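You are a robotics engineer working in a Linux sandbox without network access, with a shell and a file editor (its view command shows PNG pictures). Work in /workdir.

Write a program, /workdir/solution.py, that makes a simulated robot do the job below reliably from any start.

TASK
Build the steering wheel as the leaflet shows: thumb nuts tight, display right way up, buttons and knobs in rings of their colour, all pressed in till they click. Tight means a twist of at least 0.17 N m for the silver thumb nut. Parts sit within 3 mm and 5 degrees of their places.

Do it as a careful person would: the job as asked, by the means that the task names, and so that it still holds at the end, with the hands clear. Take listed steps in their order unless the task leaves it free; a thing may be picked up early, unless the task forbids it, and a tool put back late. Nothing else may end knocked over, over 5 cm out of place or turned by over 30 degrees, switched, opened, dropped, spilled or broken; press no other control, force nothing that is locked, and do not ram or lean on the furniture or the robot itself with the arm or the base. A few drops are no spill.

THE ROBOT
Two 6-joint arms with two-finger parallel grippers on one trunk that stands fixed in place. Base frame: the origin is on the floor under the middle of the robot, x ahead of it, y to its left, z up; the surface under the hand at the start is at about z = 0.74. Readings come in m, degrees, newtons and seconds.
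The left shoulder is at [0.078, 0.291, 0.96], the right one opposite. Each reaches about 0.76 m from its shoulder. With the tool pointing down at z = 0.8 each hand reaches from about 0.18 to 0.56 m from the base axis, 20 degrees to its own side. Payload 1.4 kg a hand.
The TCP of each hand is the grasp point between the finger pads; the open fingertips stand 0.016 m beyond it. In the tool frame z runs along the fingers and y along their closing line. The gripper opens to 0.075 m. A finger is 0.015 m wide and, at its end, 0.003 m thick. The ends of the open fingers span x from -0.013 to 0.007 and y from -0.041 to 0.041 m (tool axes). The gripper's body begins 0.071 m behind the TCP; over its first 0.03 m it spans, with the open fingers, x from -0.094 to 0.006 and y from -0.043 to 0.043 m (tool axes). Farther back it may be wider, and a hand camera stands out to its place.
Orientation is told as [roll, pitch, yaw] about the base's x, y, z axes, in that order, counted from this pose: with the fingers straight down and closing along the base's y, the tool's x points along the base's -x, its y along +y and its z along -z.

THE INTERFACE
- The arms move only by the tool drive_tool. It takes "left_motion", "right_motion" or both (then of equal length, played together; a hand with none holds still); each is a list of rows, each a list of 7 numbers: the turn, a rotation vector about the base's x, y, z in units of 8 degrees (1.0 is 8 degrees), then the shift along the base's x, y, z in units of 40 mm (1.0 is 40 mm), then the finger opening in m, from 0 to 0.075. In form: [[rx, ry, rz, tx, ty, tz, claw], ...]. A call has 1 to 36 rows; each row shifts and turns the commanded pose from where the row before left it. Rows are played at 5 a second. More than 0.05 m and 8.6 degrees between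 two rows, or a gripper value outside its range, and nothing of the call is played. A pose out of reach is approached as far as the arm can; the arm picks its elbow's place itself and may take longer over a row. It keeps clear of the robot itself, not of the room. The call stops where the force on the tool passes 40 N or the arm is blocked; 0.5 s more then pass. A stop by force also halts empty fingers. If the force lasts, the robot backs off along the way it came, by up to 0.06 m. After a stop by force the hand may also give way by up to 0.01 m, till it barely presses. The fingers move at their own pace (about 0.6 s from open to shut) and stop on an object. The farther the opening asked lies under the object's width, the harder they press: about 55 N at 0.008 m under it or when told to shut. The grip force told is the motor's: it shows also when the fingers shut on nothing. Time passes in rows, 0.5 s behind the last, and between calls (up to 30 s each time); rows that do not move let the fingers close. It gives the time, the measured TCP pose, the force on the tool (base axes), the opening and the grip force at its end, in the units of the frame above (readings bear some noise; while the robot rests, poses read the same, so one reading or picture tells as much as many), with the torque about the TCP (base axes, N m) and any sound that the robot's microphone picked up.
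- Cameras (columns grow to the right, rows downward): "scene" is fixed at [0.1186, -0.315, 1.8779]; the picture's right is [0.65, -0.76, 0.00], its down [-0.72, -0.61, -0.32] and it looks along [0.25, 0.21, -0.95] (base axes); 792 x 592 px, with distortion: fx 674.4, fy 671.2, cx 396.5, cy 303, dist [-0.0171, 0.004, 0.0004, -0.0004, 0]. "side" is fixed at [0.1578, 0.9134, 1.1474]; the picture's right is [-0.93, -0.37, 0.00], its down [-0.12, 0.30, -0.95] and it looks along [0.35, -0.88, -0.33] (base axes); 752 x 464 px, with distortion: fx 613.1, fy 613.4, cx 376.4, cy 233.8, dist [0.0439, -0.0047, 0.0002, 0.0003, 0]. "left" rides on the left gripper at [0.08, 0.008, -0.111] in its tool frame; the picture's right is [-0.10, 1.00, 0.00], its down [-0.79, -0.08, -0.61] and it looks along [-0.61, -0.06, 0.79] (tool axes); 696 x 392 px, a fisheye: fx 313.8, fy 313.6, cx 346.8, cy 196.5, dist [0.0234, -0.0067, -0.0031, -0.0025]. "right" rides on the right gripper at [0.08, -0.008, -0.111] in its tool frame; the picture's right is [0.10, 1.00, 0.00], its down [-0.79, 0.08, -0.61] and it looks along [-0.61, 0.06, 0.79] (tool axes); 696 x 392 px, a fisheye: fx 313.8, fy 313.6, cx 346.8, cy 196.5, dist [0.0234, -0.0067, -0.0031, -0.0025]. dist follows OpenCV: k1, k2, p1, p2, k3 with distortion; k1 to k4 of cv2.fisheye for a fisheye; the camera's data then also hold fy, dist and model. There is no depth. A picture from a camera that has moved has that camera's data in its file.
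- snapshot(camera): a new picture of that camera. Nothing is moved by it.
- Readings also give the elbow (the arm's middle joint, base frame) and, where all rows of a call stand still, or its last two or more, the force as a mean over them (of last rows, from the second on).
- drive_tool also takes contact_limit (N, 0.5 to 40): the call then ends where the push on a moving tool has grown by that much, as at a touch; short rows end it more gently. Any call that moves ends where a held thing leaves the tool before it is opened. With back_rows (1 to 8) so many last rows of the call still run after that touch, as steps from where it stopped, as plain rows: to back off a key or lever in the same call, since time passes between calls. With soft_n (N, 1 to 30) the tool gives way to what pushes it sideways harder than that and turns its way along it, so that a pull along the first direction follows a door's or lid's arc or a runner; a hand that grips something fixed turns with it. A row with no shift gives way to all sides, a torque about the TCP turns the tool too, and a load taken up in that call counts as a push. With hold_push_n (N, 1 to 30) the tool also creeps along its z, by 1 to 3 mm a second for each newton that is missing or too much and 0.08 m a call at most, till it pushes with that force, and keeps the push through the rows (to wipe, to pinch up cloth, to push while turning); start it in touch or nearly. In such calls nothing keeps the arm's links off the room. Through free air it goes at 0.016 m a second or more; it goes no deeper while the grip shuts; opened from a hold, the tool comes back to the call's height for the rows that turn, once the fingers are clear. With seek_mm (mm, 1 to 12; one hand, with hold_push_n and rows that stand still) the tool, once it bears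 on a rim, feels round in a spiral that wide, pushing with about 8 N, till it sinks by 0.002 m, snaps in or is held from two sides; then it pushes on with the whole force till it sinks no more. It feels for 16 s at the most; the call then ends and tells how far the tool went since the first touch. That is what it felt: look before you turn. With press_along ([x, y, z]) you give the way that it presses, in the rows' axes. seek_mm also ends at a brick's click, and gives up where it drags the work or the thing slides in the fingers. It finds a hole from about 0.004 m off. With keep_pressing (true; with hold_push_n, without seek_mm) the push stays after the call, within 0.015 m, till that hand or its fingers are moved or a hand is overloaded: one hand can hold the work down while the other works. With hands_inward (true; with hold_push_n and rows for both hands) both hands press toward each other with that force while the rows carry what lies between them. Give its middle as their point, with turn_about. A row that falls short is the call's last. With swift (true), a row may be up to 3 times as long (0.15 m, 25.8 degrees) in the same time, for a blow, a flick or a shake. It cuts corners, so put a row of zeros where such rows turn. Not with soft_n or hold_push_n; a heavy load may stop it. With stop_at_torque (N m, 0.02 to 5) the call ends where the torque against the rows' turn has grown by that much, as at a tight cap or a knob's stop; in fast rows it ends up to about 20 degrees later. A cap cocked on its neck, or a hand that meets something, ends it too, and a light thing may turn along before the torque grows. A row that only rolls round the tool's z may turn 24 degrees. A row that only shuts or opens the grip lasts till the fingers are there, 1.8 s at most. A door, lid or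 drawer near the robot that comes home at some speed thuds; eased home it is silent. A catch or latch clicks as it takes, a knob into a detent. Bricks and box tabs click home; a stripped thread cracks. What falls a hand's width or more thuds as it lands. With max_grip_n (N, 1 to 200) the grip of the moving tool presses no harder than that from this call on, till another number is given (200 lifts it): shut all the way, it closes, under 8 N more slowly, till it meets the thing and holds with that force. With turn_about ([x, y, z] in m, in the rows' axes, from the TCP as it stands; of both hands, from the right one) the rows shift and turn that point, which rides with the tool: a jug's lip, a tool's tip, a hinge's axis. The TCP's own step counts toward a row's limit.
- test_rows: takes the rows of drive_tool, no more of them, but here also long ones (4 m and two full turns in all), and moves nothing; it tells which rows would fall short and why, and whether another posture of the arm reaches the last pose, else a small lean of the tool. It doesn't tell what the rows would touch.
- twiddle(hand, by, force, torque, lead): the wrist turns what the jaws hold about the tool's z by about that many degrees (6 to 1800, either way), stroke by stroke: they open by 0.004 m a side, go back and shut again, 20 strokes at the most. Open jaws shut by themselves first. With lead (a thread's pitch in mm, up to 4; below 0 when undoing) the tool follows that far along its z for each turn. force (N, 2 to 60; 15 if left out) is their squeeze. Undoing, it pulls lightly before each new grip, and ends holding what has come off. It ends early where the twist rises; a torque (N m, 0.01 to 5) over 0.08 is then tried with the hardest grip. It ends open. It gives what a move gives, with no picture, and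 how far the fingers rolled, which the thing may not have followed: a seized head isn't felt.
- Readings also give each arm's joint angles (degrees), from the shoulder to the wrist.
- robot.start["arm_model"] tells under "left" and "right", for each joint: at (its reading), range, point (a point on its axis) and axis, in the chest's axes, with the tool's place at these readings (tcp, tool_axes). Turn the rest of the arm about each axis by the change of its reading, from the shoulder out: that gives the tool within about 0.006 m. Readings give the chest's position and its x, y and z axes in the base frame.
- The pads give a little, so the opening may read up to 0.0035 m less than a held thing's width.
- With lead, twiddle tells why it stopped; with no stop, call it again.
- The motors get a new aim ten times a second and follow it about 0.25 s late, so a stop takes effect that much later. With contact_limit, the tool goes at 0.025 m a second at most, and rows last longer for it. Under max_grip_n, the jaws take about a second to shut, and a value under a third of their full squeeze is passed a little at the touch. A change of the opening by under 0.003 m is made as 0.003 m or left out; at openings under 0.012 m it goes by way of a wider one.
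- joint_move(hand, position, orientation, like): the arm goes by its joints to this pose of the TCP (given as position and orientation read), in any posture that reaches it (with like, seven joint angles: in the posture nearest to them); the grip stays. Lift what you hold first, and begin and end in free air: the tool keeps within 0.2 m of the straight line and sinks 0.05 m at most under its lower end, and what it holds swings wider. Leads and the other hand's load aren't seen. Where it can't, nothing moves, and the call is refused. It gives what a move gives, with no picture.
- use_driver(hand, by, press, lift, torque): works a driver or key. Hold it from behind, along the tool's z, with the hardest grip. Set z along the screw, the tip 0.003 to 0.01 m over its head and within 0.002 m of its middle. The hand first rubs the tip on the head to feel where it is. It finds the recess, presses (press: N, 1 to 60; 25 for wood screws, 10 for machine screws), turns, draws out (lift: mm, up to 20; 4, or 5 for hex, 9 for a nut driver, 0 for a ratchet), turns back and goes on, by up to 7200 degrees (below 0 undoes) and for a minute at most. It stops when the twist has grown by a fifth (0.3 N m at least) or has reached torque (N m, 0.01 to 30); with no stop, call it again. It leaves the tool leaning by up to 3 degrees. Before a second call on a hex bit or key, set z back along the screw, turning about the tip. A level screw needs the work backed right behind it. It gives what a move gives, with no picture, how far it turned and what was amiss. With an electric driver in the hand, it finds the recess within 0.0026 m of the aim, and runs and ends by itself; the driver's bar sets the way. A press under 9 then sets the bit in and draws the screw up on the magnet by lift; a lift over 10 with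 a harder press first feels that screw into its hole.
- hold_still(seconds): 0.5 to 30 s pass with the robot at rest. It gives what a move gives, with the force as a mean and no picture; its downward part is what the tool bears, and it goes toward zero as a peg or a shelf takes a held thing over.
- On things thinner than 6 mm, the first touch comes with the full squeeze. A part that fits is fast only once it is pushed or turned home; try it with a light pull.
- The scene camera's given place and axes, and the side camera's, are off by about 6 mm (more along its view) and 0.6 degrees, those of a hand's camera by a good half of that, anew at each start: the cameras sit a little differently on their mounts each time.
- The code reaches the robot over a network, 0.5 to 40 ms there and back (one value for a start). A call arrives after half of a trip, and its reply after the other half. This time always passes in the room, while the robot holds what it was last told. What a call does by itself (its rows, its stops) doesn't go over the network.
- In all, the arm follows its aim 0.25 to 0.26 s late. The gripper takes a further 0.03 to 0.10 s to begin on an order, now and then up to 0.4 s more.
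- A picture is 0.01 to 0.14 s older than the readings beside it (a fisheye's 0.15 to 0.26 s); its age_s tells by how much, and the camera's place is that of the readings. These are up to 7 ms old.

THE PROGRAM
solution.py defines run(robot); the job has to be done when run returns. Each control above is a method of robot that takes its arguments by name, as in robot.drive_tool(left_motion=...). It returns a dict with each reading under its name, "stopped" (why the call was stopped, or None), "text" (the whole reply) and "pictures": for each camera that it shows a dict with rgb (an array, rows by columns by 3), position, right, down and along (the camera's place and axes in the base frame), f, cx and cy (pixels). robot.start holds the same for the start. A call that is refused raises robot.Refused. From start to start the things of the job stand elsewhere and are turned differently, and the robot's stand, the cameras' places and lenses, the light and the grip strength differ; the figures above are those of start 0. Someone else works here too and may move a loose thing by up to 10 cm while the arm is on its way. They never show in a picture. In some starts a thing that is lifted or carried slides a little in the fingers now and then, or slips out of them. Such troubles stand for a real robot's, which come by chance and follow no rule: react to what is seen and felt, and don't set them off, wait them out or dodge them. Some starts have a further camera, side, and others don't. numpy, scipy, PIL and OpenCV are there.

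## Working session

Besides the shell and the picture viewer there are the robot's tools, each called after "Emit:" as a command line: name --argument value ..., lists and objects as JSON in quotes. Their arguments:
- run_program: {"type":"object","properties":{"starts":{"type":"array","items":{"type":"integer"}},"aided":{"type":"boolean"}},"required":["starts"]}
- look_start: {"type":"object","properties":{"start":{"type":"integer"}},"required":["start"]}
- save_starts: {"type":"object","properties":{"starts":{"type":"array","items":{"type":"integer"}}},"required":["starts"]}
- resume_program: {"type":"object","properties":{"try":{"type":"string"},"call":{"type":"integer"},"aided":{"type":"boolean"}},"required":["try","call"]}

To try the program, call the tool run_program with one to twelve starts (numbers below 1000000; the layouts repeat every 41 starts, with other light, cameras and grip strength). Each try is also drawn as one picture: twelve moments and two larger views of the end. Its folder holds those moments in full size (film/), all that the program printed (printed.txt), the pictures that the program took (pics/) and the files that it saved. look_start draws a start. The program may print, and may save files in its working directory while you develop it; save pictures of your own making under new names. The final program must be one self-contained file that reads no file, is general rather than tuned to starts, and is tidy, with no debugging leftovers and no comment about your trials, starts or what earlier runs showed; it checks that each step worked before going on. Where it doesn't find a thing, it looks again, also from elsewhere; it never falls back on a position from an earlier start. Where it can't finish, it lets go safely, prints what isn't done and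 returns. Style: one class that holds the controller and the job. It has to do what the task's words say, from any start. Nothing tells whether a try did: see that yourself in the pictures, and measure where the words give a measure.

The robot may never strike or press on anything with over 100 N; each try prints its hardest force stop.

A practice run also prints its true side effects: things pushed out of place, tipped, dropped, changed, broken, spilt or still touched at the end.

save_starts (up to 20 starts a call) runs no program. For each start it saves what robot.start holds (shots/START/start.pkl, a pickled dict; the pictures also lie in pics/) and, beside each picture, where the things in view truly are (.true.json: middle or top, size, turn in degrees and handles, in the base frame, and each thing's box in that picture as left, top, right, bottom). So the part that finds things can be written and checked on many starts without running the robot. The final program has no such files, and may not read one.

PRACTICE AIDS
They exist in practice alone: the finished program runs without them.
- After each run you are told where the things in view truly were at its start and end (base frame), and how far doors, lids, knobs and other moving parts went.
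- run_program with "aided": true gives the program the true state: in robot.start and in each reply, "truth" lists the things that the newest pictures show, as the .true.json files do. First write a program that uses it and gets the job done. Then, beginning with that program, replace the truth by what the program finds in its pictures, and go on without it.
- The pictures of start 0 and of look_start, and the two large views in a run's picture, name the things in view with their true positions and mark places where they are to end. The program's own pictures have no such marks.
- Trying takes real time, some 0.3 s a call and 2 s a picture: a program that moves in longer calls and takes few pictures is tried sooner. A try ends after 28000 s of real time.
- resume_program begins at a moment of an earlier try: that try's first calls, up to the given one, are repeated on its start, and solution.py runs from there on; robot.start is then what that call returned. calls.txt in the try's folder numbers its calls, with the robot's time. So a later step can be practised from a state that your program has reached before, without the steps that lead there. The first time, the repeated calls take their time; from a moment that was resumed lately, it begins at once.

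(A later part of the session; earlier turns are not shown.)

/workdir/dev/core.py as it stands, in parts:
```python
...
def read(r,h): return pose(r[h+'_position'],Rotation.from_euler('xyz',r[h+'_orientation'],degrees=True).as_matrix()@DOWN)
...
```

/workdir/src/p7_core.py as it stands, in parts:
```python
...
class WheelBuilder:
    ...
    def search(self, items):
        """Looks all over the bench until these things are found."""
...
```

```bash
cd /workdir && cat src/p4_arm.py src/p6_find.py
```

```text
# ---------------------------------------------------------------- the arms

TOOL_DOWN = np.diag([-1.0, 1.0, -1.0, 1.0])
UPPER_ARM, FOREARM, FOREARM_BEND = 0.264, math.hypot(0.245, 0.06), math.atan2(0.06, 0.245)
LINKS = ((shift(), "z"), (shift(0.02), "y"), (shift(z=UPPER_ARM), "y"), (shift(0.245, 0, 0.06), "y"), (shift(0.074), "z"), (shift(), "x"))
WRIST_TO_TOOL = pose((0.1663, 0, -0.044), [[0, 0, 1], [0, 1, 0], [-1, 0, 0]])
LOWEST_ANGLES = np.radians([-100, -80, -58, -84, -80, -114])
HIGHEST_ANGLES = np.radians([100, 110, 62, 84, 80, 114])
GIVE = 1 / np.array([290.0, 290.0, 190.0, 25.0, 25.0, 25.0])  # radians for each N m
PAD = np.array([0.0, 0.0, 9 * MM])
FINGER_TIPS = np.array([(x, y, z) for x, z in ((7, 15), (4.5, 16), (-6, 13.3), (-17.4, 0.3)) for y in (3, -3)]) * MM
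WIDE_OPEN, SPARE = 0.075, 0.013


def side_of(hand):
    return 1.0 if hand == "left" else -1.0


def other(hand):
    return HANDS[hand == "left"]


def shoulder_of(hand):
    return np.array([0.06, 0.3 * side_of(hand), 0.96])


def tool_pose(position, yaw, pitch, roll=0.0):
    """A tool that points down; with a positive pitch its fingers lean away from its camera, and roll tilts their closing line."""
    return pose(position) @ spin("z", yaw) @ spin("x", roll) @ spin("y", -pitch) @ TOOL_DOWN


def arm_pose(hand, angles):
    """The tool's pose at these joint angles, and a point and the direction of each joint's axis."""
    T, axes = pose(shoulder_of(hand)), []
    for (link, axis), angle in zip(LINKS, np.degrees(angles).T):
        T = T @ link @ spin(axis, angle)
        axes.append((T[..., :3, 3], T[..., :3, "xyz".index(axis)]))
    return T @ WRIST_TO_TOOL, axes


def arm_angles(hand, poses):
    """The joint angles for one tool pose or many; beyond its reach the arm is stretched."""
    wrist = poses @ inverse(WRIST_TO_TOOL)
    x, y, z = np.moveaxis(wrist[..., :3, 3] - shoulder_of(hand), -1, 0)
    swing = np.arctan2(y, x)
    cos, sin = np.cos(swing)[..., None], np.sin(swing)[..., None]
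    out = cos * wrist[..., 0, :3] + sin * wrist[..., 1, :3]
    across = cos * wrist[..., 1, :3] - sin * wrist[..., 0, :3]
    up = wrist[..., 2, :3]
    lean, dip = np.arcsin(np.clip(across[..., 0], -1, 1)), np.arctan2(-up[..., 0], out[..., 0])
    roll = np.arctan2(-across[..., 2], across[..., 1])
    far, high = np.hypot(x, y) - 0.02 - 0.074 * np.cos(dip), z + 0.074 * np.sin(dip)
    bend = np.arccos(np.clip((far ** 2 + high ** 2 - UPPER_ARM ** 2 - FOREARM ** 2) / (2 * UPPER_ARM * FOREARM), -1, 1))
    lift = np.arctan2(far, high) - np.arctan2(FOREARM * np.sin(bend), UPPER_ARM + FOREARM * np.cos(bend))
    elbow = bend + FOREARM_BEND - math.pi / 2
    return np.stack([swing, lift, elbow, dip - lift - elbow, lean, roll], -1)


def joint_room(angles):
    """Degrees to the nearest limit of a joint."""
    return np.degrees(np.minimum(angles - LOWEST_ANGLES, HIGHEST_ANGLES - angles).min(-1))


def told_tool(reply, hand):
    matrix = Rotation.from_euler("xyz", reply[hand + "_orientation"], degrees=True).as_matrix()
    return pose(reply[hand + "_position"], matrix) @ TOOL_DOWN


def finger_edges(opening):
    """The outlines of the fingers as their own camera sees them."""
    outline = np.array([(7, 22.1, -48), (7, 18, -38), (7, 11.2, -22), (7, 6.7, -10), (7, 4.65, 3), (7, 2.8, 13), (7, 1.2, 14.7),
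                        (4.5, 0, 15.5), (-5.8, 0, 13), (-17.4, 0.1, 0), (-36.1, 1.4, -20)]) * MM + (0, opening / 2, 0)
    return [{"kind": "mark", "points": points, "contrast": (-0.7, -0.7, 0), "spacing": 0.008}
            for points in (outline, outline[::-1] * (1, -1, 1))]


def gripper_solids(opening):
    finger = np.array([(7, 0, 16), (-4, 0, 16), (7, 2.5, 16), (-4, 2.5, 16), (7, 0, -62), (7, 28, -62), (-75, 0, -62), (-75, 26, -62)])
    finger = finger + (0, opening / 2 / MM, 0)
    return [solid(finger), solid(finger * (1, -1, 1)), prism(rectangle(-94, 12, -70, 70), -90, -56)]


def link_solids(axes):
    """The upper arm, the forearm and the wrist, from the joints' axes."""
    joints = [axes[index][0] / MM for index in (1, 2, 3, 4)]
    return [solid(np.concatenate([ball(50, 0)[::3] / MM + end for end in ends])) for ends in zip(joints, joints[1:])]


def gripper_points(opening):
    """Points on the fingers, and points on the gripper's body, its camera and the wrist."""
    half = opening / 2 / MM
    sections = ((15, 2, 3), (13, -6, 3), (7, -11, 4), (0, -17, 5), (-10, -26, 7), (-22, -38, 11), (-38, -58, 18), (-55, -90, 28))
    fingers = [(x, side * (half + y), z) for z, back, thick in sections for side in (1, -1)
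               for x, y in ((7, 0), (7, thick), ((7 + back) / 2, thick), (back, 0), (back, thick / 2))]
    body = [(x, y, z) for x in (-94, -40, 12) for y in (-45, -15, 15, 45) for z in (-62, -88)] + [(-94, 0, -105), (-115, 0, -165)]
    body += [(x, y, z) for x, y in circle(-44, 0, 32, 8) for z in (-115, -155, -200)]
    body += [(x, y, z) for x in (70, 103) for y in (-22, 0, 22) for z in (-104, -137)] + [(15, 0, -120), (45, 0, -120)]
    return np.array(fingers) * MM, np.array(body) * MM


def opening_for(poses, widths, spare=SPARE):
    """How far to open for these holds; less at a slant, where the lower finger needs the room."""
    return np.minimum(widths + spare * (1 - 0.8 * abs(poses[..., 2, 1])), WIDE_OPEN)


def touching(leans):
    """These leans of the tool, shifted so that its shut fingers touch the origin from above."""
    tips = carry(leans, FINGER_TIPS)
    weights = np.exp(-tips[..., 2:] / MM)
    return pose(-(tips * weights).sum(1) / weights.sum(1)) @ leans


def box_around(points, yaw=0.0, faces=()):
    """The planes of an eight-sided column up to the top of these points, cut by further faces."""
    angles = np.radians(yaw + 45 * np.arange(8))
    normals = np.array([*np.stack([np.cos(angles), np.sin(angles), np.zeros(8)], 1), UP, *faces])
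    return {"planes": np.column_stack([normals, -(points @ normals.T).max(0)]), "middle": points.mean(0),
            "size": np.linalg.norm(points - points.mean(0), axis=1).max()}


def clearance(poses, points, boxes, enough=0.05):
    """For each of many poses, how far these points that ride on it stay off the boxes."""
    gaps = np.full(len(poses), enough)
    extent = np.linalg.norm(points, axis=1).max()
    for box in boxes:
        near = np.linalg.norm(poses[:, :3, 3] - box["middle"], axis=1) < box["size"] + extent + enough
        planes = (box["planes"] @ poses[near]).astype(np.float32)
        heights = planes[..., :3] @ points.T.astype(np.float32) + planes[..., 3:]
        gaps[near] = np.minimum(gaps[near], heights.max(1).min(1))
    return gaps


def gap_to_spikes(poses, opening, spikes):
    """For each of many tool poses, how far the fingers' roots, the gripper's body and its camera stay off these points."""
    points, roots = carry(inverse(poses), spikes)[:, :, None] / MM, opening / 2 / MM + 18
    low, high = np.array([[(-60, -roots, -62), (5, roots, -42)], [(-94, -45, -88), (12, 45, -62)], [(-74, -30, -200), (-14, 30, -88)],
                          [(-14, -10, -128), (70, 10, -112)], [(70, -22, -137), (103, 22, -104)]]).swapaxes(0, 1)
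    return np.maximum(low - points, points - high).max(3).min((1, 2)) * MM


def lowest(poses, points):
    return (poses[:, 2, :3] @ points.T).min(1) + poses[:, 2, 3]


ROBOT_BOXES = [box_around(at_height(rectangle(-0.2, 0.16, -0.45, 0.45), 0.862)), box_around(at_height(circle(0, 0, 0.06), 1.6))]
ROBOT_BOXES += [box_around(at_height(circle(*shoulder_of(hand)[:2], 0.075), 1.03)) for hand in HANDS]


# ---------------------------------------------------------------- finding things by their colours
# A tint is the logarithm of brightness, of red over green and of green over blue, less those of the bench.

TINT_AXES = np.array([[1 / 3, 1, 0], [1 / 3, -1, 1], [1 / 3, 0, -1]], np.float32)
TINTS = {"bench": ((-0.1, 0, 0), (0.35, 0.04, 0.06)), "wood": ((-0.2, 0.17, 0.22), (0.3, 0.07, 0.1)),
         "white": ((0.12, -0.075, -0.17), (0.3, 0.05, 0.07)), "grey": ((-0.6, -0.14, -0.28), (0.3, 0.08, 0.12)),
         "black": ((-1.1, -0.07, -0.19), (0.3, 0.08, 0.12)), "screen": ((0, -0.2, -0.06), (0.35, 0.06, 0.09)),
         "red": ((-0.75, 0.95, -0.08), (0.35, 0.25, 0.15)), "yellow": ((-0.5, 0.14, 0.88), (0.35, 0.1, 0.25)),
         "green": ((-0.68, -0.69, 0.33), (0.35, 0.25, 0.2)),
         "orange": ((-0.53, 0.51, 0.44), (0.35, 0.14, 0.18)), "blue": ((-0.57, -0.45, -0.73), (0.35, 0.16, 0.2)),
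         "purple": ((-0.59, 0.38, -0.95), (0.35, 0.18, 0.28))}
IN_SOCKET, SOCKET_ODDS = -1, 1.25
GRID_STEP = 3 * MM
GRID = np.stack(np.meshgrid(np.arange(-0.05, 0.95, GRID_STEP), np.arange(-0.9, 0.7, GRID_STEP), [TABLE]), -1)[:, :, 0]


def seen_at(view, image, points):
    """What an image of the view holds at these points of the room."""
    return sample(image, to_pixels(view["picture"], carry(inverse(view["camera"]), points)))


def tints_of(view):
    tints = np.log(view["image"] + 0.03) @ TINT_AXES
    points = GRID[40:-60:4, 70:-60:4]
    samples = seen_at(view, tints, points).reshape(-1, 3)
    areas = seen_at(view, view["open"], points).ravel() / np.linalg.norm(points.reshape(-1, 3) - view["camera"][:3, 3], axis=1) ** 3
    bench = np.array([-0.55, 0.13, 0.3])
    for width in (2.0, 1.5, 1.0, 0.7, 0.5, 0.5):
        weights = areas * np.exp(-0.5 * (((samples - bench) / (width * np.array([0.3, 0.04, 0.06]))) ** 2).sum(1)) + 1e-30
        bench = weights @ samples / weights.sum()
    return tints - bench.astype(np.float32)


def colours_of(view):
    """For each colour, an image of how surely each pixel shows it."""
    if "colours" not in view:
        tints = tints_of(view)
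        likeness = {name: np.exp(-0.5 * (((tints - mean) / width) ** 2).sum(2)) for name, (mean, width) in TINTS.items()}
        total = sum(likeness.values()) + 0.01
        maps = {name: (view["open"] * image / total).astype(np.float32) for name, image in likeness.items()}
        maps["dark"] = np.clip(-2.5 * tints[..., 0] - 0.6, 0, 1) * (maps["grey"] + maps["black"] + maps["bench"] + maps["white"])
        maps["paper"] = maps["white"] + maps["grey"] / 2
        maps["rubber"] = maps["grey"] + maps["black"]
        golden = np.clip((cv2.GaussianBlur(tints[..., 1], (0, 0), 1.0) - 0.09) / 0.06, 0, 1) / 2
        maps["gold"], maps["yellow"] = maps["yellow"] * (0.5 + golden), maps["yellow"] * (1 - golden)
        view["colours"] = maps
    return view["colours"]


def paint_score(view, item, poses, floors, grounds):
    """How well a view shows a thing's colours at these poses, on floors of these heights and colours."""
    def project(points, frames=poses):
        points = carry(frames, points)
        return to_pixels(view["picture"], carry(inverse(view["camera"]), points)), points[..., 2] > floors[:, None]

    colours, matching, seen, whole = colours_of(view), 0.0, 1e-6, 1e-6
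    for points, colour, weight in item["paint"]:
        pixels, showing = project(points)
        weights = showing * weight / len(points)
        matching += (sample(colours[colour], pixels) * weights).sum(1)
        seen, whole = seen + (sample(view["open"], pixels) * weights).sum(1), whole + weights.sum(1)
    pixels, _ = project(item["halo"], facing(item, poses, view["camera"][:3, 3]))
    around, ground = sample(view["open"], pixels).sum(1) + 1e-6, sample(colours["bench"], pixels).sum(1)
    for colour in set(grounds) - {"bench"}:
        ground += sample(colours[colour], pixels).sum(1) * (grounds == colour)
    spill = sample(colours[item["paint"][0][1]], pixels).sum(1) / around
    in_sight = np.minimum(np.minimum(seen / whole, around / pixels.shape[1]) / 0.55, 1.0)
    return (matching / seen - spill) * np.minimum(0.5 + ground / around, 1.0) * in_sight ** 0.7


def blobs(view, item, size, near, screens):
    """The places a little over the bench behind which a patch of the thing's colour and size shows."""
    points, cells = GRID + 0.012 * UP, size / GRID_STEP
    flat = seen_at(view, colours_of(view)[item["paint"][0][1]], points)
    flat = cv2.morphologyEx(flat, cv2.MORPH_TOPHAT, np.ones((int(1.8 * cells) | 1,) * 2))
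    strength = cv2.GaussianBlur(flat, (0, 0), 0.35 * cells) - cv2.GaussianBlur(flat, (0, 0), 0.9 * cells)
    peaks = (strength >= cv2.dilate(strength, np.ones((int(cells) | 1,) * 2))) & (strength > 0.04)
    if near is not None:
        peaks &= np.linalg.norm(points[..., :2] - near[0][:2], axis=2) < near[1] + size
    places = points[peaks][np.argsort(-strength[peaks])]
    for planes in screens:
        places = places[~hidden(view["camera"][:3, 3], places, planes, 0.0)]
    return places[:12]


def top_under(point, tops):
    """The height and the colour of what lies under a point."""
    found = [(T[2, 3] + height * MM, colour) for T, (outline, height, colour) in tops
             if cv2.pointPolygonTest(outline.astype(np.float32), tuple(carry(inverse(T), point)[:2] / MM), False) >= 0]
    return max(found, default=(TABLE, "bench"))


def first_guesses(view, item, places, tops):
    """A thing in all its rests and turns on the lines of sight to these places: pose, floor, its colour, and rest."""
    eye, guesses = view["camera"][:3, 3], []
    for place, (rest, resting) in itertools.product(places, enumerate(item["rests"])):
        centre = carry(resting, middle_of(item))
        yaws = (0,) if is_round(item) and abs(resting[2, 2]) > 0.99 else ANY_TURN
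        for floor in {TABLE, *(T[2, 3] + top[1] * MM for T, top in tops)}:
            point = eye + (place - eye) * (floor + centre[2] - eye[2]) / (place[2] - eye[2])
            height, ground = top_under(point, tops)
            if height == floor and ground not in item.get("unseen_on", ()):
                guesses += [(shift(*point[:2], floor) @ spin("z", yaw) @ shift(*-centre[:2]) @ resting,
                             floor, item.get("ground", ground), rest) for yaw in yaws]
    return guesses


def sightings(view, item, tops=(), sockets=(), near=None, screens=()):
    """The likeliest poses of a thing in a view, best first: it rests on the bench or on a top, or stands in a socket."""
    middle, size = middle_of(item), np.linalg.norm(item["halo"] - item["halo"].mean(0), axis=1).mean()
    guesses = first_guesses(view, item, blobs(view, item, size, near, screens), tops)
    guesses += [(T, T[2, 3], top_under(T[:3, 3], tops)[1], IN_SOCKET) for T in sockets]
    if not guesses:
        return []
    poses, floors, grounds, rests = (np.array(column) for column in zip(*guesses))
    axes = np.concatenate([np.zeros((1, 3)), np.eye(3), -np.eye(3)])
    rounds = [(np.array(list(itertools.product(np.linspace(-0.7, 0.7, 5 if size > 0.06 else 0), np.linspace(-0.7, 0.7, 5), [0]))
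                        + [(0, 0, 0)]), 0.1)]
    rounds += [(axes * stride, min(0.04 / stride, 0.7)) for stride in np.geomspace(0.25, 0.02, 16)]
    for (moves, alike), keep in zip(rounds, np.geomspace(240, 30, len(rounds)).astype(int)):
        tried = np.repeat(poses[:, None], len(moves), axis=1)
        pivots, free = poses[:, :3, :3] @ middle, (rests != IN_SOCKET) | (moves.max() < 0.06)
        across = unit((poses[:, :3, 1] - poses[:, :3, 2] / 100) * (1, 1, 0))
        for index, (x, y, yaw) in enumerate(moves):
            twist = turn(UP * yaw)
            tried[free, index, :3, :3] = twist @ poses[free, :3, :3]
            tried[free, index, :3, 3] += (pivots - pivots @ twist.T + size * (x * np.cross(across, UP) + y * across))[free]
        scores = paint_score(view, item, tried.reshape(-1, 4, 4), floors.repeat(len(moves)), grounds.repeat(len(moves)))
        scores = scores.reshape(len(poses), -1) * np.array(item["odds"] + [SOCKET_ODDS])[rests, None]
        order = np.argsort(-scores.max(1))[:2 * keep]
        poses, scores = tried[order, scores.argmax(1)[order]], scores.max(1)[order]
        floors, grounds, rests = floors[order], grounds[order], rests[order]
        centres = poses[:, :3, :3] @ middle + poses[:, :3, 3]
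        same = (np.linalg.norm(centres[:, None] - centres, axis=2) < size / 3) & (rests[:, None] == rests)
        same &= np.einsum("aij,bij->ab", poses[:, :3, :3], poses[:, :3, :3]) > 1 + 2 * math.cos(alike)
        order = np.flatnonzero(~np.tril(same, -1).any(1))[:keep]
        poses, scores, floors, grounds, rests = poses[order], scores[order], floors[order], grounds[order], rests[order]
    return [{"pose": T, "paint": score, "rest": rest} for T, score, rest in zip(poses, scores, rests) if score > 0.25]
```

View /workdir/v/a.png

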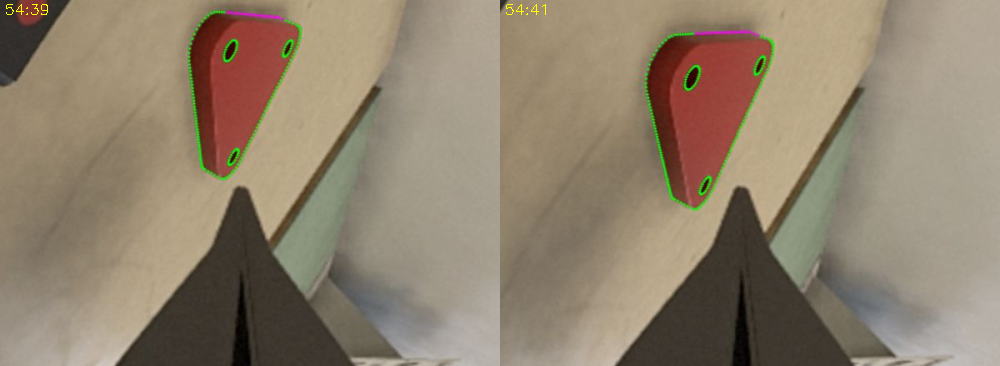

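```bash
cd /workdir && cat src/p2_prims.py | sed -n 1,90p; grep -n "def fit_shape" -A52 src/p3_vision.py; grep -n "def edge_points\|def outline_of\|def edges_of" -A32 src/p3_vision.py
```

```text
# ---------------------------------------------------------------- shapes (given in mm)

def circle(x, y, radius, count=20):
    angles = np.arange(count) * 2 * math.pi / count
    return np.stack([x + radius * np.cos(angles), y + radius * np.sin(angles)], 1)


def rounded(corners, radius, count=16):
    """The outline around circles at these corners, anticlockwise."""
    points = np.concatenate([circle(x, y, radius, count) for x, y in corners])
    return points[ConvexHull(points).vertices]


def rectangle(x0, x1, y0, y1):
    return np.array([(x0, y0), (x1, y0), (x1, y1), (x0, y1)], float)


def mirrored(right_half):
    half = np.array(right_half, float)
    return np.concatenate([half, half[::-1] * (-1, 1)])


def at_height(outline, z):
    return np.column_stack([outline, np.full(len(outline), z)])


def mark(outline, z, contrast, spacing=0.012):
    """A level edge that shows all round. Contrast weighs the logarithms of red, green and blue:
    the sum is about 1 or more higher inside the outline than outside."""
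    return {"kind": "mark", "points": at_height(outline, z) * MM, "contrast": contrast, "spacing": spacing}


def wall(outline, z0, z1, contrast, spacing=0.02):
    """The silhouette of a flat piece of any outline."""
    return {**mark(outline, z1, contrast, spacing), "kind": "wall", "depth": (z1 - z0) * MM}


def solid(points, contrast=None, spacing=0.012):
    """A convex body: it hides what is behind it, and with a contrast its silhouette is an edge."""
    points = np.asarray(points, float) * MM
    planes = np.unique(ConvexHull(points).equations.round(9), axis=0)
    return {"kind": "solid", "points": points, "planes": planes, "contrast": contrast, "spacing": spacing}


def prism(outline, z0, z1, contrast=None, spacing=0.012):
    return solid(np.concatenate([at_height(outline, z0), at_height(outline, z1)]), contrast, spacing)


def moved_planes(T, planes):
    normals = planes[:, :3] @ T[:3, :3].T
    return np.column_stack([normals, planes[:, 3] - normals @ T[:3, 3]])


def moved_shape(T, shape):
    return [{**feature, "points": carry(T, feature["points"]),
             **({"planes": moved_planes(T, feature["planes"])} if "planes" in feature else {})} for feature in shape]


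def screens_of(shape, T):
    return [moved_planes(T, feature["planes"]) for feature in shape if feature["kind"] == "solid"]


def halo(outline, z, gap):
    """Points all round an outline, a gap outside it; several gaps take turns."""
    points, directions = along_loop(at_height(outline, z), cv2.arcLength(outline.astype(np.float32), True) / 60)
    return (points + np.resize(gap, (len(points), 1)) * np.cross(directions, UP)) * MM


def patch(outline, z, colour, weight=1.0, inset=2.0, without=()):
    """Points that show a colour: they fill a level outline, but for the outlines to do without."""
    def depth(polygon, point):
        return cv2.pointPolygonTest(polygon.astype(np.float32), point, True)

    step = math.sqrt(cv2.contourArea(outline.astype(np.float32)) / 50)
    xs, ys = (np.arange(low + (high - low) % step / 2, high, step) for low, high in zip(outline.min(0), outline.max(0)))
    points = [(x, y) for x, y in [*itertools.product(xs, ys), *halo(outline, z, -inset)[::2, :2] / MM]
              if depth(outline, (x, y)) > 0.9 * inset and all(depth(gap, (x, y)) < -inset for gap in without)]
    return at_height(np.array(points), z) * MM, colour, weight


def ball(radius, z):
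    """Points spread evenly over a sphere."""
    heights, angles = np.linspace(-0.97, 0.97, 40), 2.4 * np.arange(40)
    rings = np.sqrt(1 - heights ** 2)
    return (radius * np.stack([rings * np.cos(angles), rings * np.sin(angles), heights], 1) + z * UP) * MM
151:def fit_shape(view, shape, T, spread, screens=(), reach=8, start=None):
152-    """Fits a shape to a picture; T is where it is expected, and spread the covariance of that.
153-
154-    Gives the pose, what the picture tells of it, and the share of the edge points that were found.
155-    """
156-    prior = inverse(spread)
157-    fitted = T if start is None else start
158-    for span in (reach, max(reach // 2, 3), 3):
159-        table = edge_table(view, shape, fitted, screens, span)
160-        if table is None:
161-            return {"pose": T, "information": np.zeros((6, 6)), "share": 0.0, "count": 0}
162-        widths = np.geomspace(max(span / 2.5, 0.8), 0.8, 6)
163-        step, information, trust = settle_edges(table, prior, step_between(fitted, T), widths)
164-        fitted = nudge(fitted, step)
165-    return {"pose": fitted, "information": information, "share": float(trust.mean() / 0.85), "count": len(trust)}
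166-
167-
168-def make_view(picture, camera, solids=()):
169-    """A picture with its camera's pose, and a mask of the pixels that these solids leave open."""
170-    image = np.asarray(picture["rgb"], np.float32) / 255
171-    mask = in_picture(picture, np.stack(np.indices(image.shape[:2])[::-1], -1)).astype(np.float32)
172-    for body in solids:
173-        corners = carry(inverse(camera), body["points"])
174-        points = np.linspace(corners[:, None], corners[None], 6).reshape(-1, 3)
175-        if (points[:, 2] > 0.02).any():
176-            pixels = to_pixels(picture, points[points[:, 2] > 0.02])
177-            cv2.fillConvexPoly(mask, cv2.convexHull(np.clip(pixels, -5000, 5000).round().astype(np.int32)), 0)
178-    return {"picture": picture, "camera": camera, "open": mask, "image": cv2.GaussianBlur(image, (0, 0), 0.6)}
```

```bash
cd /workdir && cat dev/hook.py | head -120; ls runs | tail -30; dev/L 023 54 38 50 220
```

```text
# ---- practice hooks
import pickle, time as _time, traceback
np.set_printoptions(precision=1, suppress=True, linewidth=220)
U6 = np.array([1e3, 1e3, 1e3, 57.3, 57.3, 57.3])
_W = WheelBuilder
_state = dict(calls=0, truth=None, time=0.0, fails={})
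_log = open('log.txt', 'w')
STATE, MAXFAIL, STOP_AFTER, PICS = None, 4, None, True
def say(*a): print(f"[{_state['calls']}]", *a, file=_log, flush=True)
NAMES = {'paddle bar': ('shift paddle bar', (0, -.4, 2)), 'spacer': ('wheel spacer', (0, -8, 7)), 'wheel plate': ('steering wheel plate', (0, 11, 2)), 'clamp plate': ('clamp plate', (0, -8, 4)), 'display': ('dash display', (0, 0, 4))}
for _c in BUTTONS: NAMES[_c + ' button'] = (_c + ' push button', (0, 0, .5))
for _c in KNOBS: NAMES[_c + ' knob'] = (_c + ' rotary knob', (0, 0, 3))
for _i in range(3): NAMES[f'thumb nut {_i + 1}'] = ('silver thumb nut', (0, 0, 6.3))
def show(T): return np.r_[T[:3, 3] * 1e3, heading(T[:3, 0]), math.degrees(math.acos(min(T[2, 2], 1)))]
def showtool(T): return np.r_[T[:3, 3] * 1e3, wrap(heading(T[:3, 1]) - 90), math.degrees(math.atan2(-T[2, 0], -T[2, 2])), math.degrees(math.asin(T[2, 1]))]
def true_of(b, name, T=None):
    if name not in NAMES or not _state['truth'] or name not in b.value: return ''
    T = b.where(name) if T is None else T
    n, c = NAMES[name]; P = carry(T, np.array(c) * MM); L = [t for t in _state['truth'] if t['name'] == n]
    if not L: return ''
    t = min(L, key=lambda t: np.linalg.norm(P - t['centre']))
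    return f"| true {(np.array(t['centre']) * 1e3).round().astype(int)} y{t['yaw']:.0f} t{t['tilt']} bel-true {(P - t['centre']) * 1e3} y{heading(T[:3, 0]):.0f} t{show(T)[4]:.0f}"
def _short(s):
    for a, c in (('the force on the tool changed by as much as was asked', 'TOUCH'), ("; the commanded pose now lies on the row's line, as far along as the tool got", ''), ('; the commanded pose is now the measured one', ''), ('stopped in ', ''), (' (right hand)', ''), (' (left hand)', '')): s = s.replace(a, c)
    return s
class _Spy:
    def __init__(s, robot): s._r = robot; s.start = robot.start; s.Refused = robot.Refused; _state['truth'] = robot.start.get('truth')
    def __getattr__(s, name):
        f = getattr(s._r, name)
        def call(**kw):
            try: r = f(**kw)
            finally: _state['calls'] += 1
            if r.get('truth'): _state['truth'] = r['truth']
            _state['time'] = r.get('time', _state['time'])
            extra = {k.replace('the left tool ', '').replace('the right tool ', '')[:24]: v for k, v in r.items() if 'joints allow' not in k and k not in ('taken', 'stops so far', 'text', 'pictures', 'truth', 'stopped', 'time', 'chest position', 'chest axes') and not k.startswith(('left_', 'right_', 'left joints', 'right joints', 'taken', 'stopped in'))}
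            if name == 'drive_tool':
                h = 'left' if 'left_motion' in kw else 'right'; o = {k: v for k, v in kw.items() if 'motion' not in k and k != 'press_along'}
                say(f"    d {h[0]} n{len(kw[h + '_motion'])} t{r['time']:.0f}", showtool(_state['b'].truly(h, r)).round().astype(int), 'e%.0f' % r.get(h + '_joint angles', [0] * 4)[3], o or '', 'F', np.array(r.get(h + '_mean force', r[h + '_contact_force'])), 'tz', r[h + '_torque'][2], 'w%.1f g%.0f' % (r[h + '_grip_width'] * 1e3, r[h + '_gripper_force']), 'HEARD ' + str(extra.pop('heard')) if 'heard' in extra else '', _short(r.get('stopped') or ''), extra or '')
            elif 'heard' in r: say('    HEARD in', name, r['heard'])
            return r
        return call
_init = _W.__init__
def _init2(self, robot): _state['b'] = self; _init(self, _Spy(robot))
_W.truly = lambda b, h, r: arm_pose(h, arm_angles(h, told_tool(r, h)) + b.joint_error(h))[0]
_W.__init__ = _init2
_KEYS = ('value', 'carrier', 'slot', 'angles', 'opening', 'told_mount', 'known', 'seated', 'blocks', 'false_places')
_snap = _W.snap
def _snap2(self, camera):
    v = _snap(self, camera); v['n'] = _state['calls']
    if PICS:
        v['draw'] = cv2.resize((255 * (v['picture']['rgb'] / 255.) ** .75).astype(np.uint8), None, fx=2, fy=2, interpolation=cv2.INTER_CUBIC)
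        cv2.imwrite(f"o{v['n']:04d}.jpg", v['draw'][:, :, ::-1], [cv2.IMWRITE_JPEG_QUALITY, 80])
        pickle.dump(dict(picture={k: x for k, x in v['picture'].items() if k != 'rgb'}, name=camera, belief={k: getattr(self, k) for k in _KEYS}, spread=self.spread.astype(np.float32),
                     reading={k: x for k, x in self.reading.items() if k not in ('pictures', 'text', 'truth')}, truth=_state['truth']), open(f"s{v['n']:04d}.pkl", 'wb'))
    return v
_W.snap = _snap2
def _dots(b, view, name, shape, T, good):
    if not PICS: return
    view['camera'] = b.where(view['name'] + ' camera')
    t = edge_table(view, shape or b.things[name]['shape'], T, b.screens(view, name), 3)
    if t is not None:
        ok = (t['weights'] * np.exp(-.5 * (t['offsets'] / .8) ** 2)).sum(1) > .2
        for p, o in zip(t['pixels'], ok): cv2.circle(view['draw'], tuple(np.round(((p + .5) * 2 - .5) * 8).astype(int)), 7, ((0, 255, 0) if good else (255, 255, 0)) if o else (255, 0, 255), -1, cv2.LINE_AA, 3)
        cv2.imwrite(f"o{view['n']:04d}.jpg", view['draw'][:, :, ::-1], [cv2.IMWRITE_JPEG_QUALITY, 80])
_observe = _W.observe
def _observe2(self, view, name, *a, **k):
    box, used = [], []; m, ac = self.measure, self.accept
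    self.measure = lambda *a, **k: box.append(m(*a, **k)) or box[-1]
    self.accept = lambda f: (used.append(f), ac(f))
    try: good = _observe(self, view, name, *a, **k)
    finally: del self.measure, self.accept
    f = used[-1] if used else box[0]
    _dots(self, view, name, k.get('shape'), self.where(name), good)
    held = self.held and self.held['part']['name'] == name
    say(f"   see {view['name'][0]} {name} {'ok' if good else 'NO'}{' WIDE' if f is not box[0] else ''}", '/'.join('%.2f' % x['merit'] for x in box), f"n{f['count']}", f['step'] * U6, 'sd', np.sqrt(np.diag(f['doubt'])) * U6, true_of(self, name))
    return good
_W.observe = _observe2
_note = _W.note
def _note2(self, view, s):
    _note(self, view, s); n = s['item']['name']; _dots(self, view, n, None, self.where(n), True)
    say(f"   spot {view['name'][0]} {n} {s['score']:.2f} p{s['paint']:.2f} e{s['share']:.2f} r{s['rest']}", show(self.where(n)).round().astype(int), true_of(self, n))
_W.note = _note2
def _trace(fn, text=None, after=None):
    f = getattr(_W, fn)
    def g(self, *a, **k):
        if text: say(' ', fn, text(self, *a, **k))
        try: r = f(self, *a, **k)
        except Trouble as e:
            if not hasattr(e, 'said'): e.said = 1; say('TROUBLE in', fn, e)
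            raise
        if after: say(' ', fn, '->', after(self, r, *a, **k))
        return r
    setattr(_W, fn, g)
_trace('plan', after=lambda b, w, p, *a, **k: w and f"{w['hand']} cost {w['cost']:.2f} tool {showtool(b.resting(p) @ w['poses']).round().astype(int)} rel pitch {math.degrees(math.acos(-w['poses'][2, 2])):.0f} w{w['widths'] * 1e3:.1f} " + ('seat' if w['straight'] else 'relay' if 'lying' in w else 'ROUGH %.0f %.0f' % tuple(np.degrees(np.arcsin(w['poses'][[0, 2], 1])))))
_trace('plan_load', after=lambda b, w, a: f"sq{b.held.get('square')} w{b.held['width'] * 1e3:.1f} " + ('seat' if w is None else f"place {show(w).round().astype(int)} tool {showtool(b.load_at(w)).round().astype(int)}"))
_trace('plan_drag', after=lambda b, r, p: f"{r[0]} tool {showtool(r[1]).round().astype(int)} move {r[2] * 1e3} from {show(b.resting(p)).round().astype(int)} to {show(r[3]).round().astype(int)}")
_trace('search', lambda b, items: [i['name'] for i in items][:4], lambda b, r, items: ['missing'] + [i['name'] for i in items if i['name'] not in b.known])
_trace('height_over_seat', after=lambda b, r: '%.1f' % (r * 1e3))
_trace('look_at_work', after=lambda b, r, h: (step_between(b.seat_of(b.held['part']), b.where(b.held['part']['name']))[:3] * 1e3, 'tilt %.1f' % show(b.where(b.held['part']['name']))[4]))
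_trace('seen_at_seat', after=lambda b, r, h, p: (None if r is None else r * U6, true_of(b, p['name'], b.seat_of(p))))
_trace('plan_strokes', after=lambda b, r, p: (r[0], 'pitch %.0f' % showtool(r[1])[4], round(r[2]), round(r[3])))
for _fn in ('pick', 'locate', 'confirm', 'advance', 'approach', 'inspect', 'insert', 'seat', 'tighten', 'travel', 'drive'): _trace(_fn)
for _fn in ('recover', 'lay_down', 'release', 'press_home', 'drag', 'distrust', 'press', 'set_down', 'check_over'):
    if hasattr(_W, _fn): _trace(_fn, lambda *a, **k: '')
_work = _W.work_on
def _work2(self, part, aside=False):
    n = part['name']
    if n in self.done: return True
    if STOP_AFTER and STOP_AFTER in self.done: raise Trouble('enough')
    if _state['fails'].get(n, 0) >= MAXFAIL:
        if part['kind'] == 'plate': raise Trouble('gave up on ' + n)
        say('GIVE UP', n); print('GIVE UP', n); self.done.append(n); return True
    d = {k: v for k, v in self.__dict__.items() if k not in ('robot', 'parts', 'fixtures', 'things') and not callable(v)}
    d['reading'] = {k: v for k, v in self.reading.items() if k not in ('pictures', 'truth')}; d['calls'] = _state['calls']
    if not self.held: pickle.dump(d, open(f"c{_state['calls']:04d}.pkl", 'wb'))
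    say('====', n, 'aside' * aside, 't%.0f' % _state['time'])
    ok = _work(self, part, aside)
    if not ok: _state['fails'][n] = _state['fails'].get(n, 0) + 1
    return ok
_W.work_on = _work2
020_start4
020_start40
020_start8
020_start9
021_start41
021_start42
021_start43
021_start44
021_start49
021_start50
021_start54
021_start65
021_start67
021_start68
021_start80
021_start81
022_start0
023_start41
023_start42
023_start43
023_start44
023_start49
023_start50
023_start54
023_start65
023_start67
023_start68
023_start80
023_start81
024_start67
[38] d r n16 t74 [709 -546 784 -104 21 59] e64 F [-2.1 1.2 1.4] tz 0.03 w0.0 g44 
[39] see r clamp plate ok 0.80/0.81 n215 [-4.6 -1.6 7. -0.6 -0.8 -0.5] sd [3.7 5.7 6.1 0.4 0.7 0.8] | true [745 -576 744] y84 t0 bel-true [25.4 9.6 0.1] y85 t0
[40] d r n6 t76 [725 -552 776 -105 21 61] e56 {'contact_limit': 15} F [-3.2 1.1 1.3] tz 0.05 w0.0 g44 
[41] see r clamp plate ok 0.86 n240 [-0.8 0. -0.6 0. 0.1 0.1] sd [1.9 2.8 3.7 0.3 0.4 0.4] | true [745 -576 744] y84 t0 bel-true [24.9 9.7 0.1] y85 t0
[42] d r n6 t78 [732 -553 767 -105 20 60] e50 {'contact_limit': 15} F [-3.6 1.4 0.8] tz 0.02 w0.0 g44 
[43] d r n8 t80 [735 -555 757 -106 20 61] e48 {'hold_push_n': 3} F [-3.4 1.3 2.5] tz 0.03 w0.0 g44 
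[44] d r n21 t85 [685 -527 756 -108 18 67] e79 {'hold_push_n': 6} F [5.6 -4.9 6.9] tz 0.16 w0.0 g44 
[45] d r n6 t87 [672 -521 763 -107 19 60] e82 F [0.5 -0.8 -1.4] tz -0.03 w0.0 g44 
[45] ==== clamp plate aside t87
[45] plan -> None
[46] d r n22 t92 [586 -556 830 9 40 -3] e62 F [1.6 -1.8 -0.4] tz -0.05 w74.9 g0 
[47] see r tray NO 0.16/0.17 n196 [-13.3 28.4 -6.4 3.5 2.7 -0.3] sd [3.9 4.6 4. 0.6 0.7 0.7] 
[47] spot r clamp plate 0.54 p0.56 e0.92 r0 [770 -566 740 86 0] | true [745 -576 744] y84 t0 bel-true [32.8 9.6 0.] y86 t0
[48] d r n10 t95 [653 -488 811 -35 49 -1] e67 F [-2. 0.5 0.7] tz 0.02 w74.9 g0 
[49] see r clamp plate ok 0.85 n141 [-4.7 -2.1 2.5 -0.4 -0. -1.5] sd [4.5 5.9 6.1 0.4 0.7 1.2] | true [745 -576 744] y84 t0 bel-true [29. 10. 0.] y85 t0
[49] plan -> None
[49] drag 
[49] plan_drag -> right tool [745 -553 759 -105 30 60] move [-60.6 35. 0.] from [766 -565 740 85 0] to [705 -530 740 85 0]
[50] d r n17 t100 [705 -540 776 -104 31 58] e64 F [-2.9 0.4 1.4] tz 0.02 w0.0 g36 
```

```bash
cd /workdir && cat > dev/drags.py <<'E'
import re,sys,glob,numpy as np
def nums(s): return np.array([float(x) for x in re.findall(r'-?\d+\.?\d*',s)])
for run in sys.argv[1:]:
  for d in sorted(glob.glob(f'runs/{run}_*')):
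    try: L=open(d+'/log.txt').read().split('\n')
    except: continue
    for i,l in enumerate(L):
        m=re.search(r'plan_drag -> (\w+) tool \[(.*?)\] move \[(.*?)\]',l)
        if not m: continue
        name=[x for x in L[:i] if '====' in x][-1].split('====')[1].rsplit(' t',1)[0].replace('aside','').strip()
        plan,move=nums(m[2]),nums(m[3]); t3=t6=None; before=after=None
        for j in range(i+1,min(i+60,len(L))):
            x=L[j]
            if 'TROUBLE' in x and t6 is None: break
            tr=re.search(name+r'.*true \[(.*?)\] y(-?\d+)',x) 
            if tr and t6 is None: before=np.r_[nums(tr[1]),float(tr[2])]
            if tr and t6 is not None: after=np.r_[nums(tr[1]),float(tr[2])]; break
            if "'hold_push_n': 3" in x and t6 is None: t3=nums(re.search(r'\[([^\]]*)\] e',x)[1]); f3=nums(re.search(r'F \[(.*?)\]',x)[1])
            if "'hold_push_n': 6" in x and t6 is None: t6=nums(re.search(r'\[([^\]]*)\] e',x)[1]); f6=nums(re.search(r'F \[(.*?)\]',x)[1])
        if t6 is None or t3 is None: print(d[5:],l.split()[0],name,'no drag'); continue
        print(d[5:],l.split()[0],name,'plan',plan[[0,1,4,5]].astype(int),'L%.0f'%np.linalg.norm(move),'miss',(t3-plan)[:3].astype(int),'Fz%.0f'%f3[2],'tool went',(t6-t3)[[0,1,2,4,5]].astype(int),'%.0f'%np.linalg.norm((t6-t3)[:2]),'part',None if after is None or before is None else ((after-before)[[0,1,3]].astype(int),round(np.linalg.norm((after-before)[:2]))))
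E
python dev/drags.py 019 020 021 023
```

```text
Traceback (most recent call last):
  File "/workdir/dev/drags.py", line 18, in <module>
    if "'hold_push_n': 3" in x and t6 is None: t3=nums(re.search(r'\[([^\]]*)\] e',x)[1]); f3=nums(re.search(r'F \[(.*?)\]',x)[1])
                                                       ~~~~~~~~~~~~~~~~~~~~~~~~~~~~~~^^^
TypeError: 'NoneType' object is not subscriptable
```

```bash
cd /workdir && sed -i 's/\\\[(\[^\\\]\]\*)\\\] e/t\\d+ \\[([^\\]]*)\\]/g' dev/drags.py && grep -n "t3=nums" dev/drags.py | cut -c1-160; python dev/drags.py 019 020 021 023 | awk '!(/start54/ && n++>4)'
```

```text
18:            if "'hold_push_n': 3" in x and t6 is None: t3=nums(re.search(r't\d+ \[([^\]]*)\]',x)[1]); f3=nums(re.search(r'F \[(.*?)\]',x)[1])Traceback (most recent call last):
  File "/workdir/dev/drags.py", line 18, in <module>
    if "'hold_push_n': 3" in x and t6 is None: t3=nums(re.search(r't\d+ \[([^\]]*)\]',x)[1]); f3=nums(re.search(r'F \[(.*?)\]',x)[1])
                                                       ~~~~~~~~~~~~~~~~~~~~~~~~~~~~~~~~~^^^
TypeError: 'NoneType' object is not subscriptable
```

```bash
cd /workdir && python dev/drags.py 021 023 | awk '!(/start54/ && n++>6)'; grep -l "plan_drag" runs/0*/log.txt | tr '\n' ' '
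```

```text
runs/020_start11/log.txt runs/020_start13/log.txt runs/020_start16/log.txt runs/020_start2/log.txt runs/020_start26/log.txt runs/020_start27/log.txt runs/020_start40/log.txt runs/020_start9/log.txt runs/021_start50/log.txt runs/021_start54/log.txt runs/021_start65/log.txt runs/021_start80/log.txt runs/023_start50/log.txt runs/023_start54/log.txt runs/023_start68/log.txt runs/023_start80/log.txt Traceback (most recent call last):
  File "/workdir/dev/drags.py", line 19, in <module>
    if "'hold_push_n': 6" in x and t6 is None: t6=nums(re.search(r't\d+ \[([^\]]*)\]',x)[1]); f6=nums(re.search(r'F \[(.*?)\]',x)[1])
                                                       ~~~~~~~~~~~~~~~~~~~~~~~~~~~~~~~~~^^^
TypeError: 'NoneType' object is not subscriptable
```

```bash
cd /workdir && grep -m2 "'hold_push_n': 6" runs/021_start50/log.txt runs/020_start2/log.txt | cut -c1-200
```

```text
(no output)
```

```bash
cd /workdir && grep -m1 -A12 "plan_drag" runs/021_start50/log.txt | cut -c1-200; cat dev/L
```

```text
[21] TROUBLE in plan_drag no hand reaches the left grip
[21]   recover 
[22]     d r n6 t50  F [ 0.8  0.3 -1.3] tz -0.02 w74.9 g0   
[22] ==== left grip aside t50
[22]   plan -> None
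[23]     d r n6 t51  F [-3.5  0.9 -0.1] tz -0.06 w74.9 g0   
[24]    spot r left grip 0.58 p0.77 e0.51 r1 [ 814 -492  748 -107   42] 
[25]     d r n8 t54  F [-0.7 -0.1 -1.5] tz 0.03 w74.9 g0   
[26]    spot r left grip 0.55 p0.57 e0.91 r1 [ 818 -489  748   72   42] 
[26]   plan -> None
[26]   drag 
[26] TROUBLE in plan_drag no hand reaches the left grip
[26]   recover 
#!/bin/bash
# L run start from to [width]: lines of a log
awk -v a=$3 -v b=$4 '{n=substr($1,2,length($1)-2)+0} n>=a && n<=b' /workdir/runs/*$1_start$2/log.txt | sed 's/  */ /g; s/\[ /[/g; s/ \]/]/g; s/np.float64//g; s/array//g' | cut -c1-${5:-190}
```

```bash
cd /workdir && python dev/drags.py 023 | awk '!(/start54/ && n++>5)'; for s in 020_start11 020_start13 020_start16 020_start2 020_start26 020_start27 020_start40 020_start9 021_start54 021_start65 021_start80; do echo $s $(grep -c "plan_drag ->" runs/$s/log.txt) $(grep -B14 "plan_drag ->" runs/$s/log.txt | grep ==== | awk '{print $3 $4}' | uniq -c | tr '\n' ' '); done
```

```text
023_start50 [21] right grip plan [ 776 -454   40   60] L70 miss [-4 -6  1] Fz2 tool went [-60 -16 -23   0   3] 62 part None
023_start54 [37] clamp plate plan [ 746 -558   20   60] L70 miss [-11   3  -2] Fz2 tool went [-50  28  -1  -2   6] 57 part (array([7, 0, 1]), 8)
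023_start54 [49] clamp plate plan [ 745 -553   30   60] L70 miss [-10   1  -1] Fz3 tool went [-50  27  -4  -3   6] 57 part None
023_start54 [198] clamp plate plan [ 741 -559   20  -60] L70 miss [-11   0  -8] Fz2 tool went [-50  13  -2  -9  -8] 52 part (array([6, 0, 0]), 6)
023_start54 [211] clamp plate plan [ 743 -563   30  -60] L70 miss [-11   4  -9] Fz3 tool went [-54  -1   2  -2  -7] 54 part (array([2, 0, 0]), 2)
023_start54 [225] clamp plate plan [ 743 -563   30  -60] L70 miss [-9  2 -9] Fz3 tool went [-53   0   2  -2  -7] 53 part (array([1, 0, 1]), 1)
023_start54 [239] clamp plate plan [ 747 -555   20   60] L70 miss [-6  0 -2] Fz3 tool went [-41  40  -5  -1   6] 57 part (array([3, 0, 1]), 3)
023_start68 [807] display plan [ 753 -240    0   50] L70 miss [-8  2 -5] Fz2 tool went [-50 -16  -9  -3   5] 52 part (array([ 0,  0, -1]), 0)
023_start80 [21] spacer plan [ 696 -115    0   40] L70 miss [-1  2 -2] Fz2 tool went [-22 -45  -5  -4   5] 50 part (array([1, 1, 2]), 3)
023_start80 [33] spacer plan [ 694 -135    0   40] L50 miss [-3  0 -2] Fz2 tool went [-20 -27  -2  -1   5] 34 part (array([1, 0, 1]), 2)
023_start80 [84] wheel plate plan [609 224  20 -10] L70 miss [-3  1  0] Fz4 tool went [-23  56  -9   2  -2] 61 part None
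020_start11 5 4 rightgrip
020_start13 3 2 clampplate
020_start16 1
020_start2 6 3 rightgrip 2 displayaside
020_start26 6 5 displayaside
020_start27 1
020_start40 6 5 displayaside
020_start9 4 3 leftgrip
021_start54 11 10 clampplate
021_start65 10 10 clampplate
021_start80 1
```

```bash
cd /workdir && cat > dev/drags.py <<'E'
import re,sys,glob,numpy as np
def nums(s): return np.array([float(x) for x in re.findall(r'-?\d+\.?\d*',s)])
for run in sys.argv[1:]:
  for d in sorted(glob.glob(f'runs/{run}_*')):
    try: L=open(d+'/log.txt').read().split('\n')
    except: continue
    n=0
    for i,l in enumerate(L):
        m=re.search(r'plan_drag -> (\w+) tool \[(.*?)\] move \[(.*?)\] from \[(.*?)\]',l)
        if not m: continue
        n+=1
        if n>4: continue
        name=[x for x in L[:i] if '====' in x][-1].split('====')[1].rsplit(' t',1)[0].replace('aside','').strip()
        plan,move,src=nums(m[2]),nums(m[3]),nums(m[4]); t3=t6=None; before=after=nxt=None; seen6=False
        for j in range(i+1,min(i+80,len(L))):
            x=L[j]
            if 'TROUBLE' in x and not seen6: break
            tr=re.search(name+r'.*\| true \[(.*?)\] y(-?\d+)',x) 
            if tr and not seen6: before=np.r_[nums(tr[1]),float(tr[2])]
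            if tr and seen6 and after is None: after=np.r_[nums(tr[1]),float(tr[2])]
            sp=re.search(r'spot . '+name+r'.*?\[(.*?)\]',x)
            if sp and seen6: nxt=nums(sp[1]); break
            p=re.search(r't\d+ \[([^\]]*)\]',x)
            if "'hold_push_n': 3" in x and not seen6 and p: t3=nums(p[1])
            if "'hold_push_n': 6" in x and not seen6: seen6=True; t6=p and nums(p[1])
        if not seen6: print(d[5:],l.split()[0],name,'no drag'); continue
        print(d[5:],l.split()[0],name,'at',src[[0,1,3,4]].astype(int),'lean',plan[[4,5]].astype(int),'move',move[:2].astype(int),'miss',None if t3 is None else (t3-plan)[:3].astype(int),'went',None if t3 is None else (t6-t3)[[0,1,2]].astype(int),'PART',(after-before)[[0,1,3]].astype(int) if after is not None and before is not None else ('seen',None if nxt is None else (nxt-src)[[0,1,3]].astype(int)))
E
python dev/drags.py 020 021 023
```

```text
020_start11 [19] gold knob no drag
020_start11 [35] right grip no drag
020_start11 [42] right grip no drag
020_start11 [54] right grip no drag
020_start13 [19] clamp plate no drag
020_start13 [31] clamp plate no drag
020_start13 [43] clamp plate no drag
020_start16 [19] left grip no drag
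020_start2 [36] right grip no drag
020_start2 [49] right grip no drag
020_start2 [61] right grip no drag
020_start2 [73] right grip no drag
020_start26 [19] display no drag
020_start26 [35] display no drag
020_start26 [51] display no drag
020_start26 [67] display no drag
020_start27 [19] display no drag
020_start40 [19] display no drag
020_start40 [35] display no drag
020_start40 [51] display no drag
020_start40 [67] display no drag
020_start9 [36] left grip no drag
020_start9 [48] left grip no drag
020_start9 [60] left grip no drag
020_start9 [69] left grip no drag
021_start54 [19] clamp plate at [ 769 -565   85    0] lean [ 20 -60] move [-70   0] miss None went None PART [0 0 0]
021_start54 [31] clamp plate at [ 764 -564   85    0] lean [20 60] move [-67  18] miss None went None PART [-2  0  0]
021_start54 [43] clamp plate at [ 760 -564   85    0] lean [ 30 -50] move [-67  18] miss None went None PART [0 0 0]
021_start54 [55] clamp plate at [ 761 -564   84    0] lean [ 40 -50] move [-67 -18] miss None went None PART ('seen', None)
021_start65 [133] clamp plate at [ 327 -439  144    0] lean [0 0] move [ 48 -12] miss None went None PART [ 36 -11   2]
021_start65 [145] clamp plate at [ 364 -451  146    0] lean [0 0] move [35 60] miss None went None PART [32 51  2]
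021_start65 [157] clamp plate at [ 395 -400  148    0] lean [0 0] move [ 7 29] miss None went None PART [ 5 22  1]
021_start65 [169] clamp plate at [ 401 -377  149    0] lean [0 0] move [-12 -48] miss None went None PART [-10 -37   0]
021_start80 [54] wheel plate at [630 171 -94   0] lean [20  0] move [-35  60] miss None went None PART ('seen', None)
023_start50 [21] right grip at [ 785 -483  -99    0] lean [40 60] move [-67 -18] miss [-4 -6  1] went [-60 -16 -23] PART ('seen', None)
023_start54 [37] clamp plate at [ 768 -567   85    0] lean [20 60] move [-60  35] miss [-11   3  -2] went [-50  28  -1] PART [0 0 0]
023_start54 [49] clamp plate at [ 766 -565   85    0] lean [30 60] move [-60  35] miss [-10   1  -1] went [-50  27  -4] PART ('seen', None)
023_start54 [198] clamp plate at [ 764 -566   85    0] lean [ 20 -60] move [-67  18] miss [-11   0  -8] went [-50  13  -2] PART [ 2 -1  0]
023_start54 [211] clamp plate at [ 767 -567   85    0] lean [ 30 -60] move [-70   0] miss [-11   4  -9] went [-54  -1   2] PART [2 0 0]
023_start68 [807] display at [ 782 -258  148   23] lean [ 0 50] move [-67 -18] miss [-8  2 -5] went [-50 -16  -9] PART [-51  -8  -1]
023_start80 [21] spacer at [ 710 -101  175    0] lean [ 0 40] move [-35 -60] miss [-1  2 -2] went [-22 -45  -5] PART [ -2 -22   2]
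023_start80 [33] spacer at [ 709 -121  176    0] lean [ 0 40] move [-35 -35] miss [-3  0 -2] went [-20 -27  -2] PART [-11 -13   1]
023_start80 [84] wheel plate at [629 172 -95   0] lean [ 20 -10] move [-35  60] miss [-3  1  0] went [-23  56  -9] PART ('seen', None)
```

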